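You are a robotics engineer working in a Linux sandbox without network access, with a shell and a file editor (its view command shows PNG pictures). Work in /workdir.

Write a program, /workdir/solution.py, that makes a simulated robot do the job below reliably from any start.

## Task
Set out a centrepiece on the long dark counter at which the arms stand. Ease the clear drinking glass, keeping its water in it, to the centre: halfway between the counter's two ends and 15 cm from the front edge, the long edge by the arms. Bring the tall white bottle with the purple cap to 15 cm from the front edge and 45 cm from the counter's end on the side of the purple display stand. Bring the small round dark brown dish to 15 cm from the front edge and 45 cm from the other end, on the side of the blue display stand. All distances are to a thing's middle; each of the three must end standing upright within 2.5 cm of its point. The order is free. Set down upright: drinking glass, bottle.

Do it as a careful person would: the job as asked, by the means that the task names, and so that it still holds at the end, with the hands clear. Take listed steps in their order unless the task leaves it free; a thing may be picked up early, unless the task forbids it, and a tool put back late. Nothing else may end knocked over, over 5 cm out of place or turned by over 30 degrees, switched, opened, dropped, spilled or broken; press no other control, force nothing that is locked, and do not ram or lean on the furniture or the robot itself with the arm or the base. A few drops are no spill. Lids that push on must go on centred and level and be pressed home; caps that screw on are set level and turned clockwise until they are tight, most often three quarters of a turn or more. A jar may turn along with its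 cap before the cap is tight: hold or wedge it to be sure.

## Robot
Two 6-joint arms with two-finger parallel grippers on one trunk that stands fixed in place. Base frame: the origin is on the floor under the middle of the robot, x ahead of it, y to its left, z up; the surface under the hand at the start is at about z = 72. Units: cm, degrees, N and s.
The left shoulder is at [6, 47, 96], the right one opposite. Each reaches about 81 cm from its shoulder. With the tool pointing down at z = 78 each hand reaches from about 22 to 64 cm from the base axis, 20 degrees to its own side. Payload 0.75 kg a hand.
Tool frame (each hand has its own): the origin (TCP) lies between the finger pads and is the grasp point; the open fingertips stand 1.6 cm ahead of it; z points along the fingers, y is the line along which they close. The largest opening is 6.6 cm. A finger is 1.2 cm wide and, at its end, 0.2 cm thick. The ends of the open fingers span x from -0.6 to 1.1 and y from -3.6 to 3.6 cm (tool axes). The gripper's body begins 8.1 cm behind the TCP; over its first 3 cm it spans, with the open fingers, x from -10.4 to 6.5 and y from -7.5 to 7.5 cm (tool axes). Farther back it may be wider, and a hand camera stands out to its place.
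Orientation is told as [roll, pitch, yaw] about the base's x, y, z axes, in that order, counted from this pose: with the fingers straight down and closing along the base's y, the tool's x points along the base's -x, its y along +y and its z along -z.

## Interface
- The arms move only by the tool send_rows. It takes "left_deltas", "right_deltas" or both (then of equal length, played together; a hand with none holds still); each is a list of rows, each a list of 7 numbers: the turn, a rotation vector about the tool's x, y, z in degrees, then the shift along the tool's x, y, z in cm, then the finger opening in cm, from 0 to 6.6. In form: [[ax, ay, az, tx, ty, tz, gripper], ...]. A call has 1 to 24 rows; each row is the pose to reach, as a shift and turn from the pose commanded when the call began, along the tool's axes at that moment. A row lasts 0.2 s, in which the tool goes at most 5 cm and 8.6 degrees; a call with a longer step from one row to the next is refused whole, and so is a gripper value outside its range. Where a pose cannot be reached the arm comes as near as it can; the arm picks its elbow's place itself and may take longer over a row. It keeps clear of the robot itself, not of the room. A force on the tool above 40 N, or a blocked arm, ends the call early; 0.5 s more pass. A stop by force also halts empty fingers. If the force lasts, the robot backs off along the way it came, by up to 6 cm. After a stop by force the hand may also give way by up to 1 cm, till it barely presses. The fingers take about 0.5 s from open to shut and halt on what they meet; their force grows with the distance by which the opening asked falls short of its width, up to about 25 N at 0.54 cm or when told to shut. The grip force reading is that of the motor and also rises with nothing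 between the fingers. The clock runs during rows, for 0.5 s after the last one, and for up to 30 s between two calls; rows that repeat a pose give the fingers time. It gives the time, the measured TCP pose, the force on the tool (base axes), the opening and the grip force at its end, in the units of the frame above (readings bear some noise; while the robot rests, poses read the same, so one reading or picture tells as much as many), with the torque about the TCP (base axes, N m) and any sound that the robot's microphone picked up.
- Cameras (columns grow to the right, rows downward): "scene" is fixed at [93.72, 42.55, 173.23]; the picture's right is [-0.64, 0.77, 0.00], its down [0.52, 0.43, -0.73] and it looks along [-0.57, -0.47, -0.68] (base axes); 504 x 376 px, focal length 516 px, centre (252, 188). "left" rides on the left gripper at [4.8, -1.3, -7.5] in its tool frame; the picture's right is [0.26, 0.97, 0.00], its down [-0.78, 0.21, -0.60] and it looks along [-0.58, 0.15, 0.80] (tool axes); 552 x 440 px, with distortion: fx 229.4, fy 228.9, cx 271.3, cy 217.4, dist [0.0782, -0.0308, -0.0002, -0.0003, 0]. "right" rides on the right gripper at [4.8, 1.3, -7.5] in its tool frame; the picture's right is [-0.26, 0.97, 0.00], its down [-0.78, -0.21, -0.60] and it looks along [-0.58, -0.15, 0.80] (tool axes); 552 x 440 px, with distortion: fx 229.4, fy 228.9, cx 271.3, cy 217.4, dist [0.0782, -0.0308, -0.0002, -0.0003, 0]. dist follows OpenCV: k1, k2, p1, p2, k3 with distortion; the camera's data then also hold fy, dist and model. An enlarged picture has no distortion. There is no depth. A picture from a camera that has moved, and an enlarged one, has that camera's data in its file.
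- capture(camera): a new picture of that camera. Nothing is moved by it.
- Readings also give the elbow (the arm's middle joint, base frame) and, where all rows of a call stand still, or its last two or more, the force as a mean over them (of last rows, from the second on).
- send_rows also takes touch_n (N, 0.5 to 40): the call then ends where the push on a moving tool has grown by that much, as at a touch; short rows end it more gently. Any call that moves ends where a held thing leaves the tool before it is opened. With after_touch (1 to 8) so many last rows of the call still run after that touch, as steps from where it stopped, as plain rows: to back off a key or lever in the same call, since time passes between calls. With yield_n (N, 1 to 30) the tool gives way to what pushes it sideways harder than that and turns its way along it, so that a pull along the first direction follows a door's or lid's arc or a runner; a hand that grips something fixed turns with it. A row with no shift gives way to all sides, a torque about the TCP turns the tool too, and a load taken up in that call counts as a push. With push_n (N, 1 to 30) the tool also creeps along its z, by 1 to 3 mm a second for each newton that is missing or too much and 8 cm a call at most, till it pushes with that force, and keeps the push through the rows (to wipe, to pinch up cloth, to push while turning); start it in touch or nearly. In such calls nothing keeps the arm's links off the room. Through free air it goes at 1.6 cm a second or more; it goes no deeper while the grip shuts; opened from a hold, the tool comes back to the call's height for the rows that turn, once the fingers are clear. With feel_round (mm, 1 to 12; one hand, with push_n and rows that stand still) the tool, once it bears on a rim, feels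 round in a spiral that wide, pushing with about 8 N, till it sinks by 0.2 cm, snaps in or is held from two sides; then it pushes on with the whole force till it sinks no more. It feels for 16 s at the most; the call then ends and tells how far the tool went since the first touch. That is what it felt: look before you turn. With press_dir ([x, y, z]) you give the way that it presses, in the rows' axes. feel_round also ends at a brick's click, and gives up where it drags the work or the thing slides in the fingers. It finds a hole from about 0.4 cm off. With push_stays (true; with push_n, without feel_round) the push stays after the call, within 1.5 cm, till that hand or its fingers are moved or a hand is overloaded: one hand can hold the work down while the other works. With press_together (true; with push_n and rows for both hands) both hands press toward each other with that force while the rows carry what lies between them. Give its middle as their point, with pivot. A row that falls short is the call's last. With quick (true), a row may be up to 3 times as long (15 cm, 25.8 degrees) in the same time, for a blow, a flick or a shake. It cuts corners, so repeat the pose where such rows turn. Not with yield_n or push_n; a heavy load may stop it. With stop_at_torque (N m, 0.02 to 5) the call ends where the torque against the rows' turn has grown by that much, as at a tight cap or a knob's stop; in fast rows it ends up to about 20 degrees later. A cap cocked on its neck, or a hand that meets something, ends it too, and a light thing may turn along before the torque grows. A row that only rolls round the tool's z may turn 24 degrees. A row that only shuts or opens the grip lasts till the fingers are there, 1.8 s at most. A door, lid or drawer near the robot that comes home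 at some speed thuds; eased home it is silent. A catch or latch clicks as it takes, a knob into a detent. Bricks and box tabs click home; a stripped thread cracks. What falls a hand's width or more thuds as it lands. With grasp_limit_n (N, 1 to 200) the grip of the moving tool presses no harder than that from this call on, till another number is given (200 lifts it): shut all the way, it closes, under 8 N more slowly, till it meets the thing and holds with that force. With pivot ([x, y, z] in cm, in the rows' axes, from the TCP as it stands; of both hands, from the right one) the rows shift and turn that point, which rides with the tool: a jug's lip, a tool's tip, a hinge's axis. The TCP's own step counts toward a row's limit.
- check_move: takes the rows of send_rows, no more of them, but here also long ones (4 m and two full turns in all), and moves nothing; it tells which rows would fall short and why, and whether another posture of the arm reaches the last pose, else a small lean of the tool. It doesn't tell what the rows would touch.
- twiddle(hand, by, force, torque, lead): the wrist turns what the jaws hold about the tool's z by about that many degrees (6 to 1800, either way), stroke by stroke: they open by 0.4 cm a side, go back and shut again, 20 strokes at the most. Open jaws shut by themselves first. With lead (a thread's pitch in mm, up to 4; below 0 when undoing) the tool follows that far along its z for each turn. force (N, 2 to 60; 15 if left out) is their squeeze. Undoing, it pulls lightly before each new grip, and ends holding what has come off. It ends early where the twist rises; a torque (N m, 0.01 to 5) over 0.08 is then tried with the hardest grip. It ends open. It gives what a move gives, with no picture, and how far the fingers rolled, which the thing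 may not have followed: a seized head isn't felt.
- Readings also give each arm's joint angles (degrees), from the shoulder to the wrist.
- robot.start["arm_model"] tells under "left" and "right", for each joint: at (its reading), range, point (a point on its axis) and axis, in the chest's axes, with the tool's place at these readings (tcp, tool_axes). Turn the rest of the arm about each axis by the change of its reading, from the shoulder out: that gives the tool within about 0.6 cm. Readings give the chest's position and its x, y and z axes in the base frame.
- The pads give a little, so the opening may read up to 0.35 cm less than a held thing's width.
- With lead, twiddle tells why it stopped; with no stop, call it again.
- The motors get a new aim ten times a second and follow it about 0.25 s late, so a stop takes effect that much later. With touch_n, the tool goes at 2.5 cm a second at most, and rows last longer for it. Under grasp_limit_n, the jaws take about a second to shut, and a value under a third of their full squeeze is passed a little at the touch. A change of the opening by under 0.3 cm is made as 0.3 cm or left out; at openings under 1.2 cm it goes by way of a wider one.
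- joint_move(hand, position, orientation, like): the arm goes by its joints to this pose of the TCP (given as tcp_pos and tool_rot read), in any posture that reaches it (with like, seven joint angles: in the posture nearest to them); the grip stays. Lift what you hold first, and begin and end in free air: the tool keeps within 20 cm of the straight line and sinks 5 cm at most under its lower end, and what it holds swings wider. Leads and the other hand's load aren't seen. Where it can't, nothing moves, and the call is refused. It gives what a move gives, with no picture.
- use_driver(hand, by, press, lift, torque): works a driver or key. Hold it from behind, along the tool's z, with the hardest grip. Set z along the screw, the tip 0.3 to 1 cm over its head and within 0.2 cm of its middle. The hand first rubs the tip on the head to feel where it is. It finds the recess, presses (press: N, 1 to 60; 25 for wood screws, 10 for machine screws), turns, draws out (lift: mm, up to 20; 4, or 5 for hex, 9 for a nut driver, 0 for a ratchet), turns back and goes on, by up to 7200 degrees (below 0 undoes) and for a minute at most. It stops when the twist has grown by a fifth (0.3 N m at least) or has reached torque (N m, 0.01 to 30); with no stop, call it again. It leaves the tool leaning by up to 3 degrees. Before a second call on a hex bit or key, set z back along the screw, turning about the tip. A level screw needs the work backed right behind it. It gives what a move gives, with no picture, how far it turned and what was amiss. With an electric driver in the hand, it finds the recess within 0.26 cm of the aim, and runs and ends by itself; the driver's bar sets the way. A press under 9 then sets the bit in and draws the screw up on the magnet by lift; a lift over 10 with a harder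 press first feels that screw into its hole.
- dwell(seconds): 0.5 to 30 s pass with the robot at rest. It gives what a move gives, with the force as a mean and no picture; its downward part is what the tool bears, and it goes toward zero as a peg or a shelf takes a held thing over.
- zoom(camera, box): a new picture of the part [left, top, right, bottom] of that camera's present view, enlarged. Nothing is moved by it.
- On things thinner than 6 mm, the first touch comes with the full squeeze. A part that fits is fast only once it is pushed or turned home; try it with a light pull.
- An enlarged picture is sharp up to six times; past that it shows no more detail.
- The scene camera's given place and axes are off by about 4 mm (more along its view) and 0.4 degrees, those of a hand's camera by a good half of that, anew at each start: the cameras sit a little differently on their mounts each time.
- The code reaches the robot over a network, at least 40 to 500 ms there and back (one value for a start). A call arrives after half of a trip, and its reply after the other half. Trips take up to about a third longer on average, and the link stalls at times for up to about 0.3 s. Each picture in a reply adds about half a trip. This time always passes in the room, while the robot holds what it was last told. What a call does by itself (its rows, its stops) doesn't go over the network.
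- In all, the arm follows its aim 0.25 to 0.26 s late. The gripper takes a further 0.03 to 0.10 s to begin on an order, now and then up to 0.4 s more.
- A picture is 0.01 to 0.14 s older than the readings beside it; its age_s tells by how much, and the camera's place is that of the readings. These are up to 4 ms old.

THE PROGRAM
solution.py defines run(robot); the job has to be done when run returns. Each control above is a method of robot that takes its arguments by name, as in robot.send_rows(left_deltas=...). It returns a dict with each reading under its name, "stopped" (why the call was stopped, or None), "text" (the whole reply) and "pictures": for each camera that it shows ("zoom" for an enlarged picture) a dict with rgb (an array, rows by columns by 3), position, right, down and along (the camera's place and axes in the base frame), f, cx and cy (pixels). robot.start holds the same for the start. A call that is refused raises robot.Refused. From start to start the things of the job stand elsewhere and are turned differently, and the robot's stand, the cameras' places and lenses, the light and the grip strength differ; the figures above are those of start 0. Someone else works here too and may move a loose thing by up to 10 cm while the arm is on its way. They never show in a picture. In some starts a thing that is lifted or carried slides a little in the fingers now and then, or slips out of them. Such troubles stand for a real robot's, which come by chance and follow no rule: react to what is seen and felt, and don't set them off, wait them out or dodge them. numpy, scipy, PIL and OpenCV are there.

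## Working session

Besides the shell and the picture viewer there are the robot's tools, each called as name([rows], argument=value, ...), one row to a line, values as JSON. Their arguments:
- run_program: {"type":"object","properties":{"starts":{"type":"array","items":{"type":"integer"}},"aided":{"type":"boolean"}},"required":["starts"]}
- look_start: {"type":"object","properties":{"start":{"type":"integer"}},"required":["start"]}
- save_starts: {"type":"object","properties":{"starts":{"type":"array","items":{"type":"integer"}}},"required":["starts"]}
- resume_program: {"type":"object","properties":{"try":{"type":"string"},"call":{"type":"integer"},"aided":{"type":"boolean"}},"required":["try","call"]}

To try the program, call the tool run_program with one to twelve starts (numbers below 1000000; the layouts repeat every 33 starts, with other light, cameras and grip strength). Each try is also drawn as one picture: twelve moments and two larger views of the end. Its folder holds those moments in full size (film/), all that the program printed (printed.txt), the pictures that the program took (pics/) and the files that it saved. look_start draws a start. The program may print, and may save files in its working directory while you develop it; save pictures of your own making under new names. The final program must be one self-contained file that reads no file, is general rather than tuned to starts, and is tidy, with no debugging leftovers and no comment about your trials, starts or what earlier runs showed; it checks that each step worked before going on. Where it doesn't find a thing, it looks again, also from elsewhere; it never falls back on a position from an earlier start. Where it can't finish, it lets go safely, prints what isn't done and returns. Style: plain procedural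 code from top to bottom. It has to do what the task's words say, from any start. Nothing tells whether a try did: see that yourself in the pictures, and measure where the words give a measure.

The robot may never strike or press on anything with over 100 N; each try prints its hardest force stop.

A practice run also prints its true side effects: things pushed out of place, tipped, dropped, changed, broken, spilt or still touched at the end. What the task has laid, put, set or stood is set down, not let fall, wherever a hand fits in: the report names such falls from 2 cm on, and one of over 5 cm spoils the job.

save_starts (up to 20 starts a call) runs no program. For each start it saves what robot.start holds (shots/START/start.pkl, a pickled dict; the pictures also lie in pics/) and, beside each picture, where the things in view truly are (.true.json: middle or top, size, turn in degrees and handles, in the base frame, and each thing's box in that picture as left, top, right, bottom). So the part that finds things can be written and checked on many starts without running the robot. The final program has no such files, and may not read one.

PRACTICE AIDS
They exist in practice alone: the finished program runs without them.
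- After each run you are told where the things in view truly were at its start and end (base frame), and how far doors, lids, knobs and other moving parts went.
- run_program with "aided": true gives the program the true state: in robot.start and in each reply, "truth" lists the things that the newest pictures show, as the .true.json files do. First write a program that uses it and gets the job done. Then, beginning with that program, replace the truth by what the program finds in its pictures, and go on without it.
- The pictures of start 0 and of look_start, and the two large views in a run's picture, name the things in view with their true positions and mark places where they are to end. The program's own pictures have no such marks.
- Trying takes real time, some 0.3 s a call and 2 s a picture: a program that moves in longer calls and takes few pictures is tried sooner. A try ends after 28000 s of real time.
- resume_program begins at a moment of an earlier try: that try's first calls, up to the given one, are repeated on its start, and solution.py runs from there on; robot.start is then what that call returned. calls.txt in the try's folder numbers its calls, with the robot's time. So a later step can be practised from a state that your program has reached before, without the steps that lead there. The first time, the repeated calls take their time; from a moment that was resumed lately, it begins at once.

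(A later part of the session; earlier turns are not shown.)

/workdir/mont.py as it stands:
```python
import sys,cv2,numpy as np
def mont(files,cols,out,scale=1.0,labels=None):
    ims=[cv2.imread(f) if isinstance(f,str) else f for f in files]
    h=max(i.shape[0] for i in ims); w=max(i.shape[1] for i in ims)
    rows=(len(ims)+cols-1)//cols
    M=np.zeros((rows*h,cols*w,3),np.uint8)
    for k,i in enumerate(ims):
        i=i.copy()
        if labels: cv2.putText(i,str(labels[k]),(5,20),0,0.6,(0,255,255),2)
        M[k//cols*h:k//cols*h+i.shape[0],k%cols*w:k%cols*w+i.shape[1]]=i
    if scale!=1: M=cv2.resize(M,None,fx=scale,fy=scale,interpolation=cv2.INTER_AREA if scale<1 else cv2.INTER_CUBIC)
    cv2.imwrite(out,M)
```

View /workdir/v/h.png

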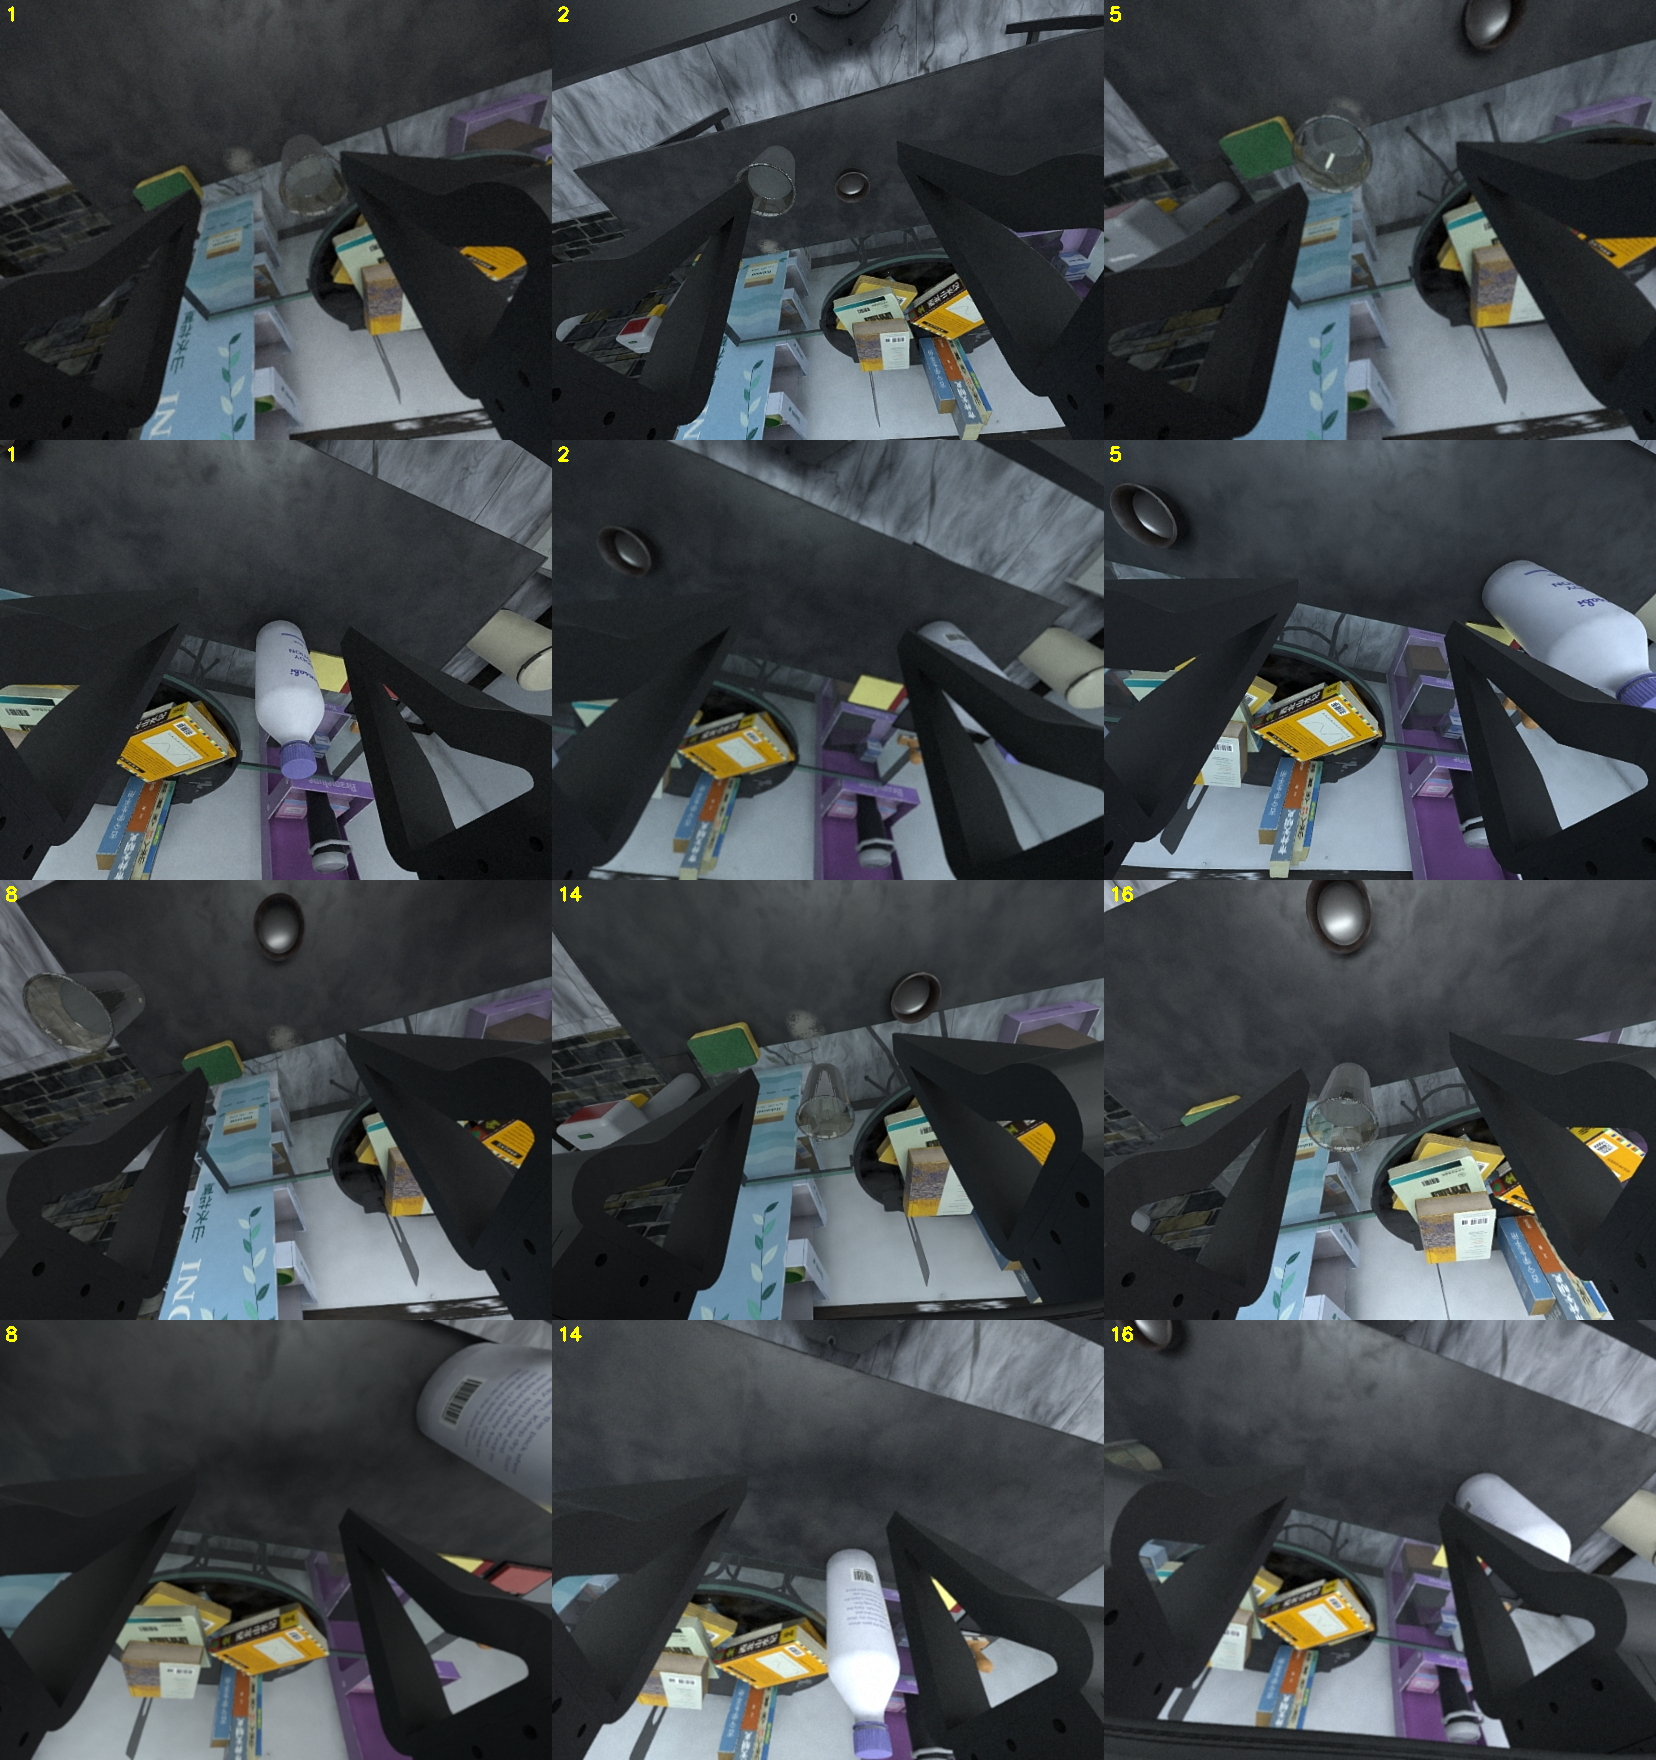

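```bash
cd /workdir; cat > solution.py <<'E'
import numpy as np, cv2, pickle
def run(robot):
    s=robot.start
    print(s['truth'])
    out={}
    for name,box in dict(glass=[1070-1008,245,1070-1008+85,245+125],bottle=[360,150,480,320],dish=[170,255,235,320]).items():
        r=robot.zoom(camera='scene',box=box)
        p=r['pictures']['zoom']
        print({k:(v if k!='rgb' else v.shape) for k,v in p.items()})
        print(r['text'])
    r=robot.zoom(camera='right',box=[220,160,330,270])
    p=r['pictures']['zoom']
    print({k:(v if k!='rgb' else v.shape) for k,v in p.items()})
    r=robot.capture(camera='right'); print(r['text'], r.keys())
    r=robot.send_rows(left_deltas=[[0,0,0,0,0,-3,6.6],[0,0,0,0,0,-6,6.6]]); print(r['text'], r.keys(), r['pictures'].keys())
    r=robot.check_move(left_deltas=[[0,0,0,0,0,-3,6.6],[0,0,0,-60,0,-6,6.6]]); print(r['text'], r.keys())
    r=robot.check_move(right_deltas=[[0,0,0,25,0,25,6.6]]); print(r['text'], r.keys())
    r=robot.dwell(seconds=0.5); print(r['text'], r.keys())
E
```

```text
(no output)
```

run_program(starts=[14], aided=true)

```text
start 14: the program ran to its end; ended at 3 s after 9 calls; force stops 0; side effects: none; picture: runs/002_start14/film.png
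truly, at the start (base frame, cm): drinking glass middle [62.8, -41.9, 78.2], turned -83.0 degrees; table top top [59.7, -10.0, 72.0], turned -90.0 degrees; lotion bottle middle [51.7, 10.4, 84.4], turned 150.0 degrees; small dish middle [50.8, -26.3, 73.6], turned 64.0 degrees; bottle cap middle [51.7, 10.4, 96.3], turned 150.0 degrees; sponge middle [53.0, -57.0, 73.6]; barcode scanner trigger middle [54.1, -67.5, 84.5], turned to -0.0 degrees (shut 0.0, open 12.0); barcode scanner middle [57.5, -67.5, 81.6], turned -90.0 degrees
truly, at the end (base frame, cm): drinking glass middle [62.8, -41.9, 78.2], turned -83.0 degrees; table top top [59.7, -10.0, 72.0], turned -90.0 degrees; lotion bottle middle [51.7, 10.4, 84.4], turned 150.0 degrees; small dish middle [50.8, -26.3, 73.6], turned 64.0 degrees; bottle cap middle [51.7, 10.4, 96.3], turned 150.0 degrees; sponge middle [53.0, -57.0, 73.6]; barcode scanner trigger middle [54.1, -67.5, 84.5], turned to -0.0 degrees (shut 0.0, open 12.0); barcode scanner middle [57.5, -67.5, 81.6], turned -90.0 degrees
truly, parts that move: barcode scanner trigger turns from 0 (shut) to 12 (open) degrees: -0 at the start, -0 to -0 on the way, -0 at the end
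9, 0.1, -0.9]
right_torque: [-0.08, -0.07, -0.03]
right_finger_gap: 6.61
right_grasp_force: 0.1
right_joint angles: [12.2, 7.6, 0.0, 87.9, 0.1, 85.3, 12.1]
right_elbow: [15.6, -44.9, 125.0]
left joints allow a turn about the tool's z of: [230.0, -110.0]
chest position: [-0.0, -0.0, 95.99]
chest axes: [[1.0, 0.0, 0.0], [0.0, 1.0, 0.0], [0.0, 0.0, 1.0]] dict_keys(['stopped', 'text', 'time_s', 'left_tcp_pos', 'left_tool_rot', 'left_force', 'left_torque', 'left_finger_gap', 'left_grasp_force', 'left_joint angles', 'left_elbow', 'right_tcp_pos', 'right_tool_rot', 'right_force', 'right_torque', 'right_finger_gap', 'right_grasp_force', 'right_joint angles', 'right_elbow', "left joints allow a turn about the tool's z of", 'chest position', 'chest axes', 'truth', 'pictures']) dict_keys([])
left hand would fall short: row 2 (row 2: the arm is stretched; short by 57.2 cm and 0.0 degrees; no clear posture reaches the last pose from here) dict_keys(['stopped', 'text', 'left hand would fall short', 'truth', 'pictures'])
right hand would fall short: row 1 (row 1: the arm would meet the robot's body; short by 1.3 cm and 0.0 degrees; no clear posture reaches the last pose from here; it does with the tool turned by [-11.0, 11.0, 0.0] degrees about the base axes) dict_keys(['stopped', 'text', 'right hand would fall short', 'truth', 'pictures'])
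time_s: 2.6
left_tcp_pos: [28.94, 0.22, 101.1]
left_tool_rot: [0.1, 0.2, -0.2]
left_force: [-7.4, 15.8, -6.5]
left_mean force: [-8.35, 18.69, -7.48]
left_torque: [-0.34, -0.03, -0.03]
left_finger_gap: 6.61
left_grasp_force: 0.1
left_joint angles: [63.8, 36.1, 0.0, 45.6, 0.2, 98.5, 63.6]
left_elbow: [15.9, 26.8, 116.72]
right_tcp_pos: [44.57, -38.62, 102.15]
right_tool_rot: [-0.1, 0.7, 0.0]
right_force: [-1.4, 0.7, -0.2]
right_mean force: [-1.38, 0.49, -0.52]
right_torque: [-0.07, -0.08, -0.04]
right_finger_gap: 6.61
right_grasp_force: 0.2
right_joint angles: [12.2, 7.6, 0.0, 87.8, 0.1, 85.3, 12.1]
right_elbow: [15.6, -44.9, 125.0]
chest position: [-0.0, -0.0, 95.99]
chest axes: [[1.0, 0.0, 0.0], [0.0, 1.0, 0.0], [0.0, 0.0, 1.0]] dict_keys(['stopped', 'text', 'time_s', 'left_tcp_pos', 'left_tool_rot', 'left_force', 'left_mean force', 'left_torque', 'left_finger_gap', 'left_grasp_force', 'left_joint angles', 'left_elbow', 'right_tcp_pos', 'right_tool_rot', 'right_force', 'right_mean force', 'right_torque', 'right_finger_gap', 'right_grasp_force', 'right_joint angles', 'right_elbow', 'chest position', 'chest axes', 'truth', 'pictures'])
```

```bash
cd /workdir; ls runs/002_start14 runs/002_start14/pics; grep -E "position'" runs/002_start14/printed.txt | cut -c1-400; cat runs/002_start14/calls.txt; python3 -c "
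from mont import *
import glob
f=sorted(glob.glob('runs/002_start14/pics/*zoom*.png'))
mont(f,4,'v/z.png')
"
```

```text
runs/002_start14:
calls.txt
film
film.png
pics
printed.txt
solution.py

runs/002_start14/pics:
000_left.json
000_left.png
000_right.json
000_right.png
000_scene.json
000_scene.png
001_zoom.json
001_zoom.png
002_zoom.json
002_zoom.png
003_zoom.json
003_zoom.png
004_zoom.json
004_zoom.png
005_right.json
005_right.png
{'position': array([116.44, -21.72, 135.89]), 'right': array([0.0545, 0.9985, 0.    ]), 'down': array([ 0.5327, -0.0291, -0.8458]), 'along': array([-0.8445,  0.0461, -0.5335]), 'f': 1462.8, 'cx': 695.7, 'cy': -171.5, 'age_s': 0.065, 'rgb': (376, 504, 3)}
{'position': array([116.44, -21.72, 135.89]), 'right': array([0.0545, 0.9985, 0.    ]), 'down': array([ 0.5327, -0.0291, -0.8458]), 'along': array([-0.8445,  0.0461, -0.5335]), 'f': 1075.6, 'cx': -53.4, 'cy': 84.0, 'age_s': 0.088, 'rgb': (376, 504, 3)}
{'position': array([116.44, -21.72, 135.89]), 'right': array([0.0545, 0.9985, 0.    ]), 'down': array([ 0.5327, -0.0291, -0.8458]), 'along': array([-0.8445,  0.0461, -0.5335]), 'f': 2813.1, 'cx': 538.3, 'cy': -387.6, 'age_s': 0.045, 'rgb': (376, 504, 3)}
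{'position': array([ 39.86, -37.34, 109.62]), 'right': array([ 0.2542,  0.9671, -0.004 ]), 'down': array([ 0.7835, -0.2036,  0.5871]), 'along': array([ 0.5669, -0.1524, -0.8095]), 'f': 926.2, 'cx': 261.1, 'cy': 230.8, 'age_s': 0.038, 'rgb': (443, 552, 3)}
chest axes: [[1.0, 0.0, 0.0], [0.0, 1.0, 0.0], [0.0, 0.0, 1.0]] dict_keys(['stopped', 'text', 'time_s', 'left_tcp_pos', 'left_tool_rot', 'left_force', 'left_torque', 'left_finger_gap', 'left_grasp_force', 'left_joint angles', 'left_elbow', 'right_tcp_pos', 'right_tool_rot', 'right_force', 'right_torque', 'right_finger_gap', 'right_grasp_force', 'right_joint angles', 'right_elbow', "left joints all
chest axes: [[1.0, 0.0, 0.0], [0.0, 1.0, 0.0], [0.0, 0.0, 1.0]] dict_keys(['stopped', 'text', 'time_s', 'left_tcp_pos', 'left_tool_rot', 'left_force', 'left_mean force', 'left_torque', 'left_finger_gap', 'left_grasp_force', 'left_joint angles', 'left_elbow', 'right_tcp_pos', 'right_tool_rot', 'right_force', 'right_mean force', 'right_torque', 'right_finger_gap', 'right_grasp_force', 'right_joint a
1 0.1 s zoom
2 0.1 s zoom
3 0.2 s zoom
4 0.3 s zoom
5 0.4 s capture
6 1.4 s send_rows
7 1.4 s check_move
8 1.5 s check_move
9 2.6 s dwell
```

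View /workdir/v/z.png

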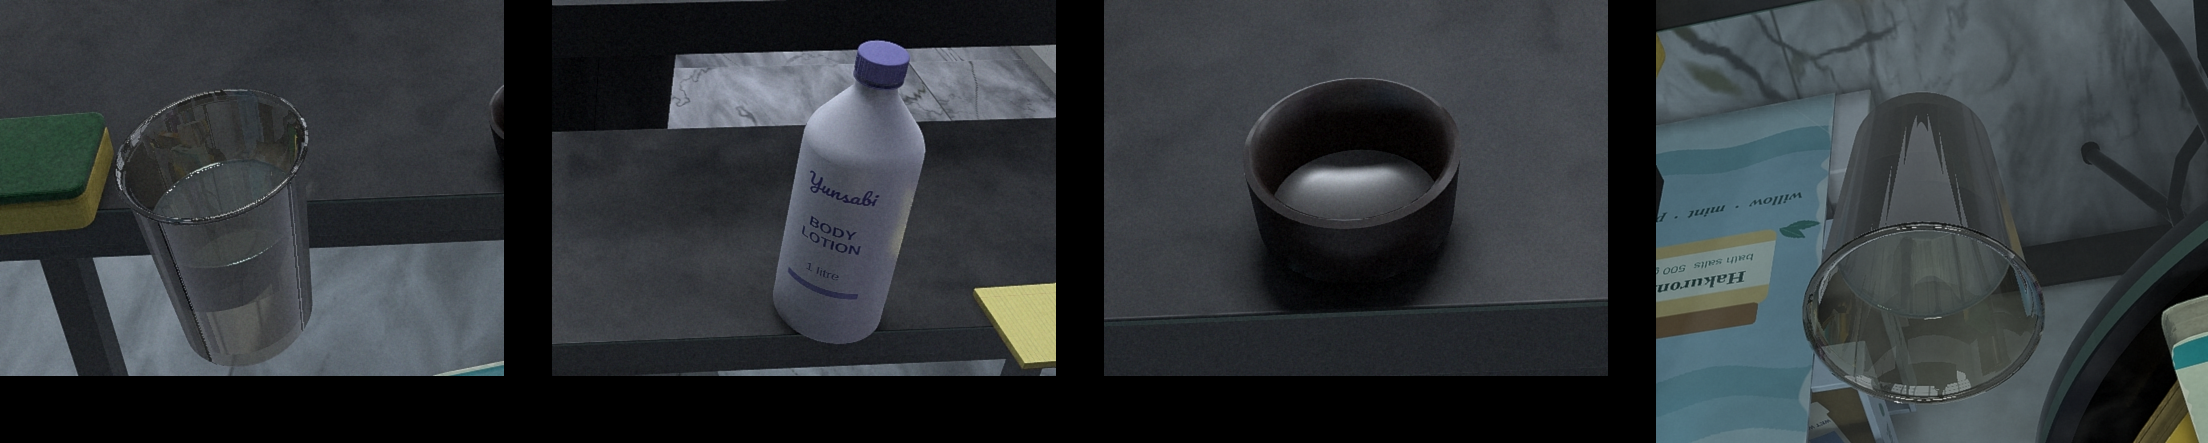

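```bash
mkdir -p /workdir/dev; cd /workdir/dev; cat > base.py <<'E'
import numpy as np, cv2, pickle
from scipy.spatial.transform import Rotation as Rot
R0=np.diag([-1.,1,-1])
SH={'left':np.array([6,47,96.]),'right':np.array([6,-47,96.])}
S={}
LOG=[]
def ori(yaw,tilt=0,az=None):
    az=yaw if az is None else az
    ax=np.array([np.sin(np.radians(az)),-np.cos(np.radians(az)),0])
    return Rot.from_rotvec(ax*np.radians(tilt)).as_matrix()@Rot.from_euler('z',yaw,degrees=True).as_matrix()@R0
def pose(h):
    r=S['r']
    return np.array(r[h+'_tcp_pos']),Rot.from_euler('xyz',r[h+'_tool_rot'],degrees=True).as_matrix()@R0
def init(robot):
    S['robot']=robot;S['r']=robot.start;S['g']={'left':6.6,'right':6.6}
def show(h,tag=''):
    r=S['r']
    print(tag,'t',r['time_s'],r[h+'_tcp_pos'],r[h+'_tool_rot'],'F',r[h+'_force'],'gap',r[h+'_finger_gap'],r[h+'_grasp_force'],'q',r[h+'_joint angles'],r['stopped'] or '')
def move(h,p=None,R=None,g=None,step=3.,astep=8.,**kw):
    p0,Rm=pose(h)
    p=p0 if p is None else np.array(p,float); R=Rm if R is None else R
    if g is not None: S['g'][h]=g
    while True:
        p0,Rm=pose(h)
        dt=Rm.T@(p-p0); dr=Rot.from_matrix(Rm.T@R).as_rotvec(degrees=True)
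        n=int(max(1,np.ceil(np.linalg.norm(dt)/step),np.ceil(np.linalg.norm(dr)/astep)))
        rows=[list(dr*k/n)+list(dt*k/n)+[S['g'][h]] for k in range(1,min(n,24)+1)]
        S['r']=S['robot'].send_rows(**{h+'_deltas':[[float(x) for x in r] for r in rows]},**kw)
        if n<=24 or S['r']['stopped']: break
    return S['r']
def grip(h,g,**kw):
    S['g'][h]=g
    S['r']=S['robot'].send_rows(**{h+'_deltas':[[0,0,0,0,0,0,g]]*3},**kw)
def snap(cam,tag='',box=None):
    r=S['robot'].capture(camera=cam) if box is None else S['robot'].zoom(camera=cam,box=box)
    p=dict(r['pictures'][cam if box is None else 'zoom']); p['cam']=cam;p['tag']=tag
    p['truth']=r.get('truth'); p['read']={k:v for k,v in S['r'].items() if k not in('pictures','truth','text')}
    LOG.append(p); return p
def things(t):
    t=t['things'] if isinstance(t,dict) else t
    return {x['name']:x for x in t}
def tru(name):
    for c in ('scene','left','right'):
        d=things(S['robot'].capture(camera=c)['truth'])
        if name in d: return d[name]
def save():
    pickle.dump(LOG,open('log.pkl','wb'))
E
cat > e1.py <<'E'
def run(robot):
    init(robot)
    T=things(robot.start['truth'])
    b=np.array(T['bottle cap']['centre']); g=np.array(T['drinking glass']['centre'])
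    h='left'
    move(h,pose(h)[0]*[1,1,0]+[0,0,104]); show(h)
    az=np.degrees(np.arctan2(*(b-SH[h])[1::-1]))
    R=ori(az,25)
    move(h,b+[0,0,8],R); show(h,'over'); snap(h)
    move(h,b+[0,0,8],R); show(h,'over'); snap(h)
    move(h,b,R,step=1.5); show(h,'at'); 
    move(h,b,R,step=1.5); show(h,'at'); snap(h)
    grip(h,0); show(h,'grip'); snap(h); print(tru('lotion bottle'))
    for k in range(5):
        S['r']=robot.send_rows(left_deltas=[[0,0,0]+list(pose(h)[1].T@[0,0,.5*j])+[0] for j in (1,2)]); show(h,'lift'); t=tru('lotion bottle');print(t['centre'],t['tilt'],t['foot_top_z'])
    snap(h)
    p=pose(h)[0]
    move(h,p+[8,0,0],step=1); show(h,'carry');t=tru('lotion bottle');print(t['centre'],t['tilt'],t['foot_top_z'])
    move(h,p+[0,8,0],step=1); show(h,'carry');t=tru('lotion bottle');print(t['centre'],t['tilt'],t['foot_top_z'])
    for k in range(5):
        S['r']=robot.send_rows(left_deltas=[[0,0,0]+list(pose(h)[1].T@[0,0,-.5*j])+[0] for j in (1,2)]); show(h,'low'); t=tru('lotion bottle');print(t['centre'],t['tilt'],t['foot_top_z'])
    grip(h,6.6); show(h,'open'); t=tru('lotion bottle');print(t['centre'],t['tilt'],t['foot_top_z'])
    move(h,pose(h)[0]+[0,0,8])
    h='right'
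    az=np.degrees(np.arctan2(*(g-SH[h])[1::-1]))
    R=ori(az,0)
    q=g+R[:,1]*4.2; q[2]=84.5-1.2
    move(h,q+[0,0,10],R); show(h,'over'); snap(h)
    move(h,q+[0,0,4],R,g=4); show(h,'over'); snap(h)
    move(h,q,R,step=1.5); show(h,'at'); 
    move(h,q,R,step=1.5); show(h,'at'); snap(h)
    grip(h,0); show(h,'grip'); snap(h); print(tru('drinking glass'))
    for k in range(5):
        S['r']=robot.send_rows(right_deltas=[[0,0,0]+list(pose(h)[1].T@[0,0,.5*j])+[0] for j in (1,2)]); show(h,'lift'); t=tru('drinking glass');print(t['centre'],t['tilt'],t['foot_top_z'])
    snap(h)
    p=pose(h)[0]
    move(h,p+[8,0,0],step=1); show(h,'carry');t=tru('drinking glass');print(t['centre'],t['tilt'],t['foot_top_z'])
    move(h,p+[8,8,0],step=1); show(h,'carry');t=tru('drinking glass');print(t['centre'],t['tilt'],t['foot_top_z'])
    for k in range(5):
        S['r']=robot.send_rows(right_deltas=[[0,0,0]+list(pose(h)[1].T@[0,0,-.5*j])+[0] for j in (1,2)]); show(h,'low'); t=tru('drinking glass');print(t['centre'],t['tilt'],t['foot_top_z'])
    grip(h,3); show(h,'open'); t=tru('drinking glass');print(t['centre'],t['tilt'],t['foot_top_z'])
    move(h,pose(h)[0]+[0,0,8])
    save()
E
cat base.py e1.py > ../solution.py
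```

```text
(no output)
```

run_program(starts=[13], aided=true)

```text
start 13: the program ran to its end; ended at 89 s after 77 calls; force stops 0; side effects: none; picture: runs/003_start13/film.png
truly, at the start (base frame, cm): drinking glass middle [38.5, -52.3, 78.2], turned 130.0 degrees; table top top [59.8, -5.0, 72.0], turned -90.0 degrees; lotion bottle middle [34.7, 21.8, 84.4], turned 37.0 degrees; small dish middle [30.0, -35.1, 73.6], turned -98.0 degrees; bottle cap middle [34.7, 21.8, 96.3], turned 37.0 degrees; sponge middle [53.0, -52.0, 73.6]; barcode scanner trigger middle [54.1, -62.5, 84.5], turned to -0.0 degrees (shut 0.0, open 12.0); barcode scanner middle [57.5, -62.5, 81.6], turned -90.0 degrees
truly, at the end (base frame, cm): drinking glass middle [46.3, -43.7, 78.2], turned 127.0 degrees; table top top [59.8, -5.0, 72.0], turned -90.0 degrees; lotion bottle middle [35.6, 30.0, 84.4], turned 38.0 degrees; small dish middle [30.0, -35.1, 73.6], turned -98.0 degrees; bottle cap middle [35.6, 30.0, 96.3], turned 38.0 degrees; sponge middle [53.0, -52.0, 73.6]; barcode scanner trigger middle [54.1, -62.5, 84.5], turned to -0.0 degrees (shut 0.0, open 12.0); barcode scanner middle [57.5, -62.5, 81.6], turned -90.0 degrees; slip pad middle [54.8, 35.0, 72.4], turned 2.0 degrees; ink pad middle [53.4, 49.0, 72.7], turned -90.0 degrees; back half of the hundred years paperback middle [79.9, -16.3, 75.3], turned to -0.0 degrees (shut 0.0, open 178.0); back half of the business basics paperback middle [81.7, -16.5, 77.7], turned to -0.0 degrees (shut 0.0, open 178.0); business basics paperback middle [81.8, -16.6, 76.5], turned -80.0 degrees; ink pad lid middle [60.8, 49.0, 72.3], turned to 178.0 degrees (shut 0.0, open 178.0)
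truly, parts that move: barcode scanner trigger turns from 0 (shut) to 12 (open) degrees: -0 at the start, -0 to -0 on the way, -0 at the end; ink pad lid turns from 0 (shut) to 178 (open) degrees: 178 at the start, 178 to 178 on the way, 178 at the end; back half of the hundred years paperback turns from 0 (shut) to 178 (open) degrees: -0 at the start, -0 to -0 on the way, -0 at the end; back half of the business basics paperback turns from 0 (shut) to 178 (open) degrees: -0 at the start, -0 to -0 on the way, -0 at the end
] F [-1.0, 0.1, 2.7] gap 4.0 0.0 q [-2.2, 11.6, 0.0, 123.1, -0.1, 45.4, 7.1] 
grip t 55.4 [39.14, -48.34, 83.1] [-0.3, 0.0, -8.5] F [-4.6, -0.3, 4.9] gap 0.5 22.2 q [-2.1, 11.6, 0.0, 123.1, -0.5, 45.4, 6.6] 
{'name': 'drinking glass', 'centre': [38.5, -52.3, 78.2], 'size': [9.2, 9.0, 12.5], 'yaw': 129.0, 'tilt': 0, 'foot_top_z': [72.0, 84.5]}
lift t 58.0 [38.87, -48.39, 83.31] [-0.5, 1.1, -8.6] F [0.7, 0.9, -4.7] gap 0.4 22.0 q [-2.2, 11.5, 0.0, 122.7, -0.6, 47.0, 6.7] 
[38.2, -52.2, 78.3] 2 [71.9, 84.8]
lift t 60.1 [38.27, -48.36, 83.52] [-0.6, 2.8, -8.9] F [1.0, -0.6, -15.0] gap 0.37 21.5 q [-2.3, 11.3, 0.0, 122.6, -0.3, 49.0, 6.8] 
[37.5, -52.0, 78.4] 4 [71.8, 85.1]
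lift t 62.2 [38.14, -48.33, 84.42] [-0.6, 3.1, -9.0] F [1.0, 0.0, -16.5] gap 0.37 22.0 q [-2.3, 9.9, 0.0, 122.3, -0.2, 51.0, 6.8] 
[37.4, -52.0, 79.4] 4 [72.7, 86.0]
lift t 64.4 [38.12, -48.34, 85.3] [-0.6, 3.1, -9.0] F [1.7, 0.3, -15.8] gap 0.37 22.0 q [-2.3, 8.7, 0.0, 121.8, -0.2, 52.7, 6.8] 
[37.3, -52.0, 80.3] 4 [73.6, 86.9]
lift t 66.4 [38.17, -48.32, 86.41] [-0.5, 3.0, -9.1] F [1.7, -0.5, -16.8] gap 0.37 22.2 q [-2.2, 7.4, 0.0, 121.0, -0.2, 54.7, 6.9] 
[37.4, -52.0, 81.3] 4 [74.7, 88.0]
carry t 70.3 [46.37, -48.41, 87.82] [-0.3, 1.2, -9.1] F [-15.0, -0.4, -4.5] gap 0.37 22.1 q [-1.9, 17.8, 0.0, 102.1, -0.2, 61.4, 7.2] 
[45.8, -52.1, 82.7] 4 [76.1, 89.4]
carry t 73.8 [46.22, -40.46, 86.33] [-0.6, 1.4, -9.1] F [-11.3, -2.6, -2.2] gap 0.37 21.8 q [9.3, 20.0, 0.0, 102.0, -0.1, 59.7, 18.4] 
[45.6, -44.2, 81.2] 4 [74.6, 87.9]
low t 75.8 [46.6, -40.38, 85.72] [-0.4, 0.9, -9.1] F [-0.5, -0.2, 1.5] gap 0.37 21.6 q [9.3, 20.8, 0.0, 102.0, -0.1, 58.2, 18.4] 
[46.0, -44.1, 80.6] 4 [74.0, 87.2]
low t 77.8 [46.66, -40.35, 84.74] [-0.4, 0.8, -9.1] F [1.6, -0.5, 1.3] gap 0.37 21.4 q [9.3, 21.9, 0.0, 102.4, -0.1, 56.7, 18.4] 
[46.1, -44.1, 79.6] 4 [73.0, 86.2]
low t 79.9 [46.66, -40.37, 83.7] [-0.4, 0.9, -9.1] F [1.4, -0.8, 2.5] gap 0.37 22.3 q [9.3, 23.1, 0.0, 102.9, -0.1, 55.1, 18.4] 
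[46.1, -44.1, 78.6] 4 [72.0, 85.2]
low t 81.9 [46.84, -40.3, 83.37] [-0.1, 0.1, -9.3] F [1.2, 1.8, 12.4] gap 0.37 22.1 q [9.4, 23.3, 0.0, 103.2, -0.1, 53.7, 18.8] 
[46.2, -44.0, 78.4] 3 [71.8, 84.9]
low t 83.9 [47.13, -39.9, 83.06] [0.2, -0.8, -9.0] F [0.9, 4.5, 18.6] gap 0.5 22.0 q [9.8, 23.7, 0.0, 103.3, 0.0, 52.2, 18.8] 
[46.3, -43.7, 78.2] 0 [72.0, 84.5]
open t 86.2 [46.76, -40.23, 82.02] [-0.4, 0.4, -9.1] F [1.2, 1.8, 5.3] gap 2.98 0.1 q [9.5, 24.9, 0.0, 103.7, -0.3, 51.9, 18.8] 
[46.3, -43.7, 78.2] 0 [72.0, 84.5]
```

```bash
cd /workdir; cat runs/003*/printed.txt; ls runs/003*
```

```text
 t 1.2 [35.29, 2.47, 104.3] [0.6, 0.3, -0.2] F [-6.8, 10.2, -2.9] gap 6.6 0.1 q [56.7, 49.2, 0.0, 14.8, -0.1, 116.8, 56.4] 
over t 3.8 [34.7, 21.51, 103.95] [-0.3, -24.1, -41.1] F [9.6, -10.3, 6.0] gap 6.6 0.1 q [41.6, -10.2, 0.0, 108.6, 0.1, 57.5, 0.4] 
over t 5.5 [34.66, 21.94, 104.23] [-0.2, -24.9, -41.2] F [10.7, -10.6, 5.3] gap 6.6 0.0 q [41.0, -11.3, 0.0, 109.4, 0.3, 57.0, -0.3] 
at t 8.3 [34.84, 21.93, 97.36] [-0.1, -26.8, -41.2] F [-0.4, -2.2, 7.4] gap 6.6 0.0 q [40.9, -8.5, 0.0, 120.7, 0.3, 41.0, -0.6] 
at t 9.6 [34.82, 21.86, 96.21] [0.2, -25.4, -41.2] F [2.0, 0.3, 6.9] gap 6.6 0.0 q [41.2, -6.9, 0.0, 121.0, -0.3, 40.5, 0.1] 
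grip t 12.1 [34.75, 21.83, 96.09] [0.1, -25.2, -41.1] F [-3.2, 2.8, 2.2] gap 3.41 21.9 q [41.3, -6.8, 0.0, 121.1, -0.3, 40.6, 0.4] 
{'name': 'lotion bottle', 'centre': [34.5, 21.6, 84.5], 'size': [8.8, 8.8, 24.8], 'yaw': 37.0, 'tilt': 1, 'foot_top_z': [72.0, 97.0]}
lift t 14.8 [34.47, 21.99, 96.23] [0.1, -23.7, -41.0] F [-4.9, 5.4, -7.8] gap 3.41 22.3 q [41.4, -6.8, 0.0, 120.3, -0.4, 42.8, 0.6] 
[34.2, 21.9, 84.6] 1 [72.1, 97.1]
lift t 16.7 [34.45, 22.0, 96.65] [0.1, -22.9, -41.0] F [-1.0, 1.7, -10.3] gap 3.41 22.6 q [41.4, -6.8, 0.0, 119.2, -0.4, 44.7, 0.6] 
[34.1, 21.9, 85.1] 2 [72.5, 97.7]
lift t 18.6 [34.5, 21.95, 97.51] [0.1, -22.7, -41.0] F [0.5, 0.1, -11.1] gap 3.41 21.4 q [41.5, -7.2, 0.0, 117.8, -0.4, 46.8, 0.7] 
[34.0, 21.9, 85.9] 2 [73.3, 98.5]
lift t 20.8 [34.51, 21.89, 98.47] [0.1, -22.7, -41.0] F [1.1, 0.0, -11.2] gap 3.41 21.8 q [41.5, -7.7, 0.0, 116.4, -0.4, 48.6, 0.7] 
[34.0, 21.9, 86.9] 2 [74.3, 99.4]
lift t 22.7 [34.46, 21.87, 99.5] [0.1, -22.7, -41.1] F [1.1, -0.3, -11.2] gap 3.41 21.8 q [41.6, -8.4, 0.0, 115.1, -0.4, 50.6, 0.7] 
[34.0, 21.8, 87.9] 2 [75.3, 100.5]
carry t 26.6 [42.25, 21.82, 100.85] [0.4, -24.5, -41.4] F [-12.8, 7.6, -5.6] gap 3.41 21.6 q [33.5, 1.5, 0.0, 101.6, 3.6, 52.7, -9.4] 
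[42.4, 21.8, 89.2] 2 [76.7, 101.8]
carry t 30.5 [34.8, 29.76, 99.03] [0.0, -23.6, -41.3] F [11.1, -7.4, 2.3] gap 3.41 21.3 q [27.7, -16.5, 0.0, 124.2, 7.1, 49.6, -17.1] 
[34.7, 29.9, 87.4] 2 [74.8, 99.9]
low t 32.5 [34.83, 29.77, 98.56] [0.2, -24.4, -41.3] F [5.5, -4.8, 3.7] gap 3.41 21.8 q [27.7, -16.6, 0.0, 125.5, 7.3, 47.6, -17.4] 
[35.0, 29.8, 86.9] 2 [74.3, 99.4]
low t 34.5 [34.84, 29.76, 98.0] [0.4, -25.1, -41.4] F [0.2, -0.5, 7.3] gap 3.41 22.3 q [27.6, -16.6, 0.0, 126.8, 7.6, 45.5, -17.9] 
[35.1, 29.7, 86.3] 3 [73.7, 98.9]
low t 36.5 [34.8, 29.84, 96.96] [0.4, -25.1, -41.5] F [1.0, -1.8, 6.8] gap 3.41 21.9 q [27.6, -15.9, 0.0, 128.3, 8.0, 43.4, -18.5] 
[35.1, 29.8, 85.3] 3 [72.7, 97.9]
low t 38.5 [34.91, 29.78, 96.17] [0.4, -25.4, -41.4] F [1.4, -1.7, 10.2] gap 3.41 21.7 q [27.5, -15.2, 0.0, 129.4, 8.3, 41.3, -18.9] 
[35.2, 29.8, 84.5] 2 [71.9, 97.1]
low t 40.6 [35.31, 29.59, 96.12] [0.8, -27.2, -41.3] F [4.6, -0.8, 19.8] gap 3.41 22.0 q [27.5, -15.2, 0.0, 130.1, 8.7, 38.8, -19.2] 
[35.4, 29.7, 84.5] 2 [71.9, 97.1]
open t 43.1 [34.94, 29.77, 95.12] [0.4, -25.7, -41.4] F [1.3, -1.1, 5.0] gap 6.6 0.0 q [27.5, -14.3, 0.0, 130.9, 8.9, 38.6, -19.6] 
[35.6, 30.1, 84.4] 1 [72.0, 96.9]
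over t 47.5 [38.77, -47.79, 93.64] [0.2, 0.1, -9.1] F [-11.0, 0.4, -1.8] gap 6.6 0.1 q [-1.5, -0.9, 0.0, 115.4, 0.2, 65.5, 7.5] 
over t 49.6 [39.76, -48.18, 87.61] [0.2, -0.4, -9.4] F [2.2, 0.8, 6.1] gap 4.0 0.0 q [-2.1, 6.5, 0.0, 119.2, 0.2, 53.9, 7.1] 
at t 51.8 [39.3, -48.21, 83.22] [0.2, -0.4, -9.4] F [2.0, 0.6, 5.9] gap 4.0 0.1 q [-2.2, 11.5, 0.0, 123.0, 0.2, 45.1, 7.0] 
at t 53.1 [39.15, -48.29, 83.11] [0.0, 0.0, -9.3] F [-1.0, 0.1, 2.7] gap 4.0 0.0 q [-2.2, 11.6, 0.0, 123.1, -0.1, 45.4, 7.1] 
grip t 55.4 [39.14, -48.34, 83.1] [-0.3, 0.0, -8.5] F [-4.6, -0.3, 4.9] gap 0.5 22.2 q [-2.1, 11.6, 0.0, 123.1, -0.5, 45.4, 6.6] 
{'name': 'drinking glass', 'centre': [38.5, -52.3, 78.2], 'size': [9.2, 9.0, 12.5], 'yaw': 129.0, 'tilt': 0, 'foot_top_z': [72.0, 84.5]}
lift t 58.0 [38.87, -48.39, 83.31] [-0.5, 1.1, -8.6] F [0.7, 0.9, -4.7] gap 0.4 22.0 q [-2.2, 11.5, 0.0, 122.7, -0.6, 47.0, 6.7] 
[38.2, -52.2, 78.3] 2 [71.9, 84.8]
lift t 60.1 [38.27, -48.36, 83.52] [-0.6, 2.8, -8.9] F [1.0, -0.6, -15.0] gap 0.37 21.5 q [-2.3, 11.3, 0.0, 122.6, -0.3, 49.0, 6.8] 
[37.5, -52.0, 78.4] 4 [71.8, 85.1]
lift t 62.2 [38.14, -48.33, 84.42] [-0.6, 3.1, -9.0] F [1.0, 0.0, -16.5] gap 0.37 22.0 q [-2.3, 9.9, 0.0, 122.3, -0.2, 51.0, 6.8] 
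[37.4, -52.0, 79.4] 4 [72.7, 86.0]
lift t 64.4 [38.12, -48.34, 85.3] [-0.6, 3.1, -9.0] F [1.7, 0.3, -15.8] gap 0.37 22.0 q [-2.3, 8.7, 0.0, 121.8, -0.2, 52.7, 6.8] 
[37.3, -52.0, 80.3] 4 [73.6, 86.9]
lift t 66.4 [38.17, -48.32, 86.41] [-0.5, 3.0, -9.1] F [1.7, -0.5, -16.8] gap 0.37 22.2 q [-2.2, 7.4, 0.0, 121.0, -0.2, 54.7, 6.9] 
[37.4, -52.0, 81.3] 4 [74.7, 88.0]
carry t 70.3 [46.37, -48.41, 87.82] [-0.3, 1.2, -9.1] F [-15.0, -0.4, -4.5] gap 0.37 22.1 q [-1.9, 17.8, 0.0, 102.1, -0.2, 61.4, 7.2] 
[45.8, -52.1, 82.7] 4 [76.1, 89.4]
carry t 73.8 [46.22, -40.46, 86.33] [-0.6, 1.4, -9.1] F [-11.3, -2.6, -2.2] gap 0.37 21.8 q [9.3, 20.0, 0.0, 102.0, -0.1, 59.7, 18.4] 
[45.6, -44.2, 81.2] 4 [74.6, 87.9]
low t 75.8 [46.6, -40.38, 85.72] [-0.4, 0.9, -9.1] F [-0.5, -0.2, 1.5] gap 0.37 21.6 q [9.3, 20.8, 0.0, 102.0, -0.1, 58.2, 18.4] 
[46.0, -44.1, 80.6] 4 [74.0, 87.2]
low t 77.8 [46.66, -40.35, 84.74] [-0.4, 0.8, -9.1] F [1.6, -0.5, 1.3] gap 0.37 21.4 q [9.3, 21.9, 0.0, 102.4, -0.1, 56.7, 18.4] 
[46.1, -44.1, 79.6] 4 [73.0, 86.2]
low t 79.9 [46.66, -40.37, 83.7] [-0.4, 0.9, -9.1] F [1.4, -0.8, 2.5] gap 0.37 22.3 q [9.3, 23.1, 0.0, 102.9, -0.1, 55.1, 18.4] 
[46.1, -44.1, 78.6] 4 [72.0, 85.2]
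low t 81.9 [46.84, -40.3, 83.37] [-0.1, 0.1, -9.3] F [1.2, 1.8, 12.4] gap 0.37 22.1 q [9.4, 23.3, 0.0, 103.2, -0.1, 53.7, 18.8] 
[46.2, -44.0, 78.4] 3 [71.8, 84.9]
low t 83.9 [47.13, -39.9, 83.06] [0.2, -0.8, -9.0] F [0.9, 4.5, 18.6] gap 0.5 22.0 q [9.8, 23.7, 0.0, 103.3, 0.0, 52.2, 18.8] 
[46.3, -43.7, 78.2] 0 [72.0, 84.5]
open t 86.2 [46.76, -40.23, 82.02] [-0.4, 0.4, -9.1] F [1.2, 1.8, 5.3] gap 2.98 0.1 q [9.5, 24.9, 0.0, 103.7, -0.3, 51.9, 18.8] 
[46.3, -43.7, 78.2] 0 [72.0, 84.5]
calls.txt
film
film.png
log.pkl
pics
printed.txt
solution.py
```

```bash
cd /workdir; python3 -c "
from mont import *
import pickle
L=pickle.load(open('runs/003_start13/log.pkl','rb'))
mont([p['rgb'][:,:,::-1] for p in L],4,'v/z.png',scale=0.85)
"
```

```text
(no output)
```

View /workdir/v/z.png

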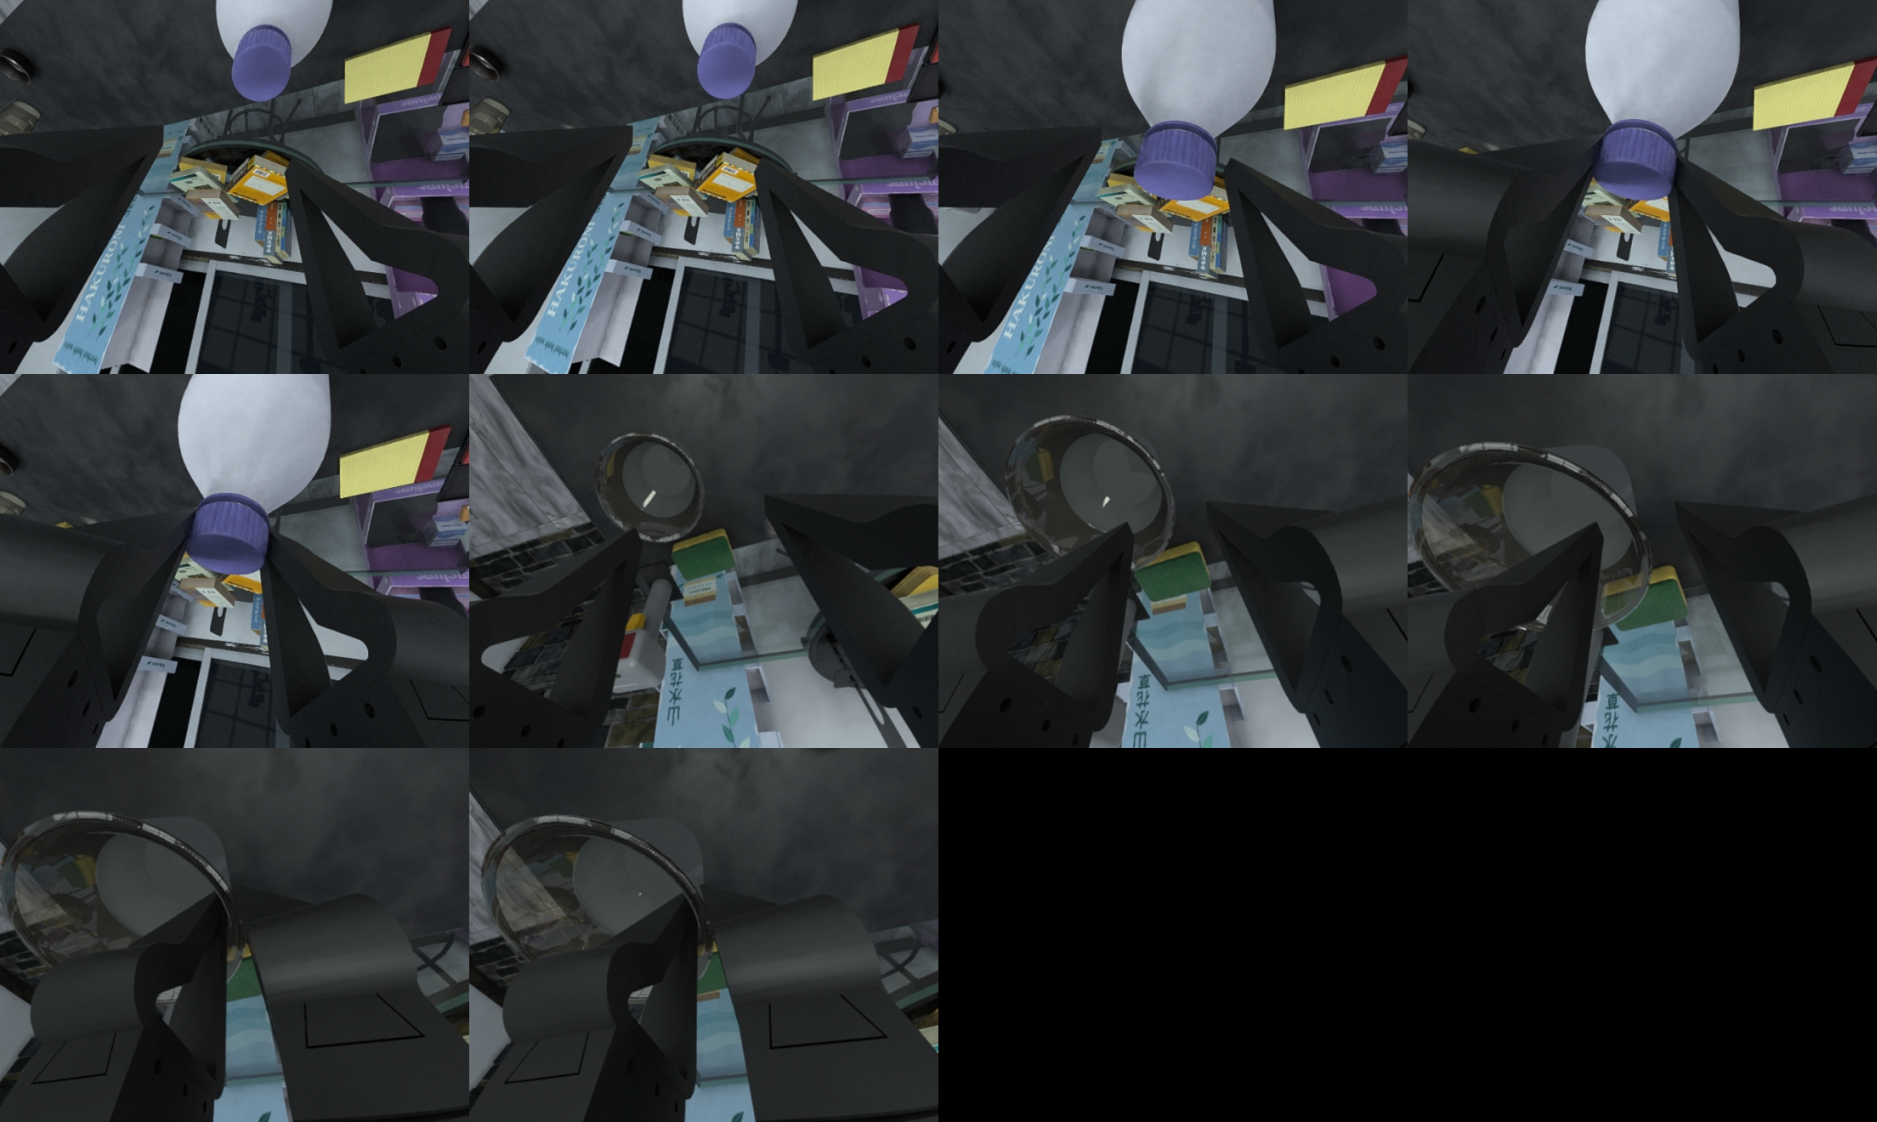

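```bash
cd /workdir/dev; cat > e2.py <<'E'
def run(robot):
    init(robot)
    for h in ('left','right'):
        p=pose(h)[0]
        if p[2]<102: move(h,[p[0],p[1],102])
    for h,s in (('left',1),('right',-1)):
        move(h,[32,s*30,106],ori(0),step=4)
    for h,s in (('right',-1),('left',1)):
        for k,(p,yaw,tilt) in enumerate([((34,15,104),0,10),((32,32,108),0,0),((36,50,108),0,0),((38,25,106),90,0),((38,45,110),90,10),((38,38,112),90,30),((38,45,110),0,0),((38,45,112),-90,25),((38,22,108),-90,25),((30,47,110),0,0)]):
            move(h,np.array(p)*[1,s,1],ori(yaw*s,tilt),step=4.5); show(h,str(k))
            snap(h,str(k))
    snap('scene')
    save()
E
cat base.py e2.py > ../solution.py
```

```text
(no output)
```

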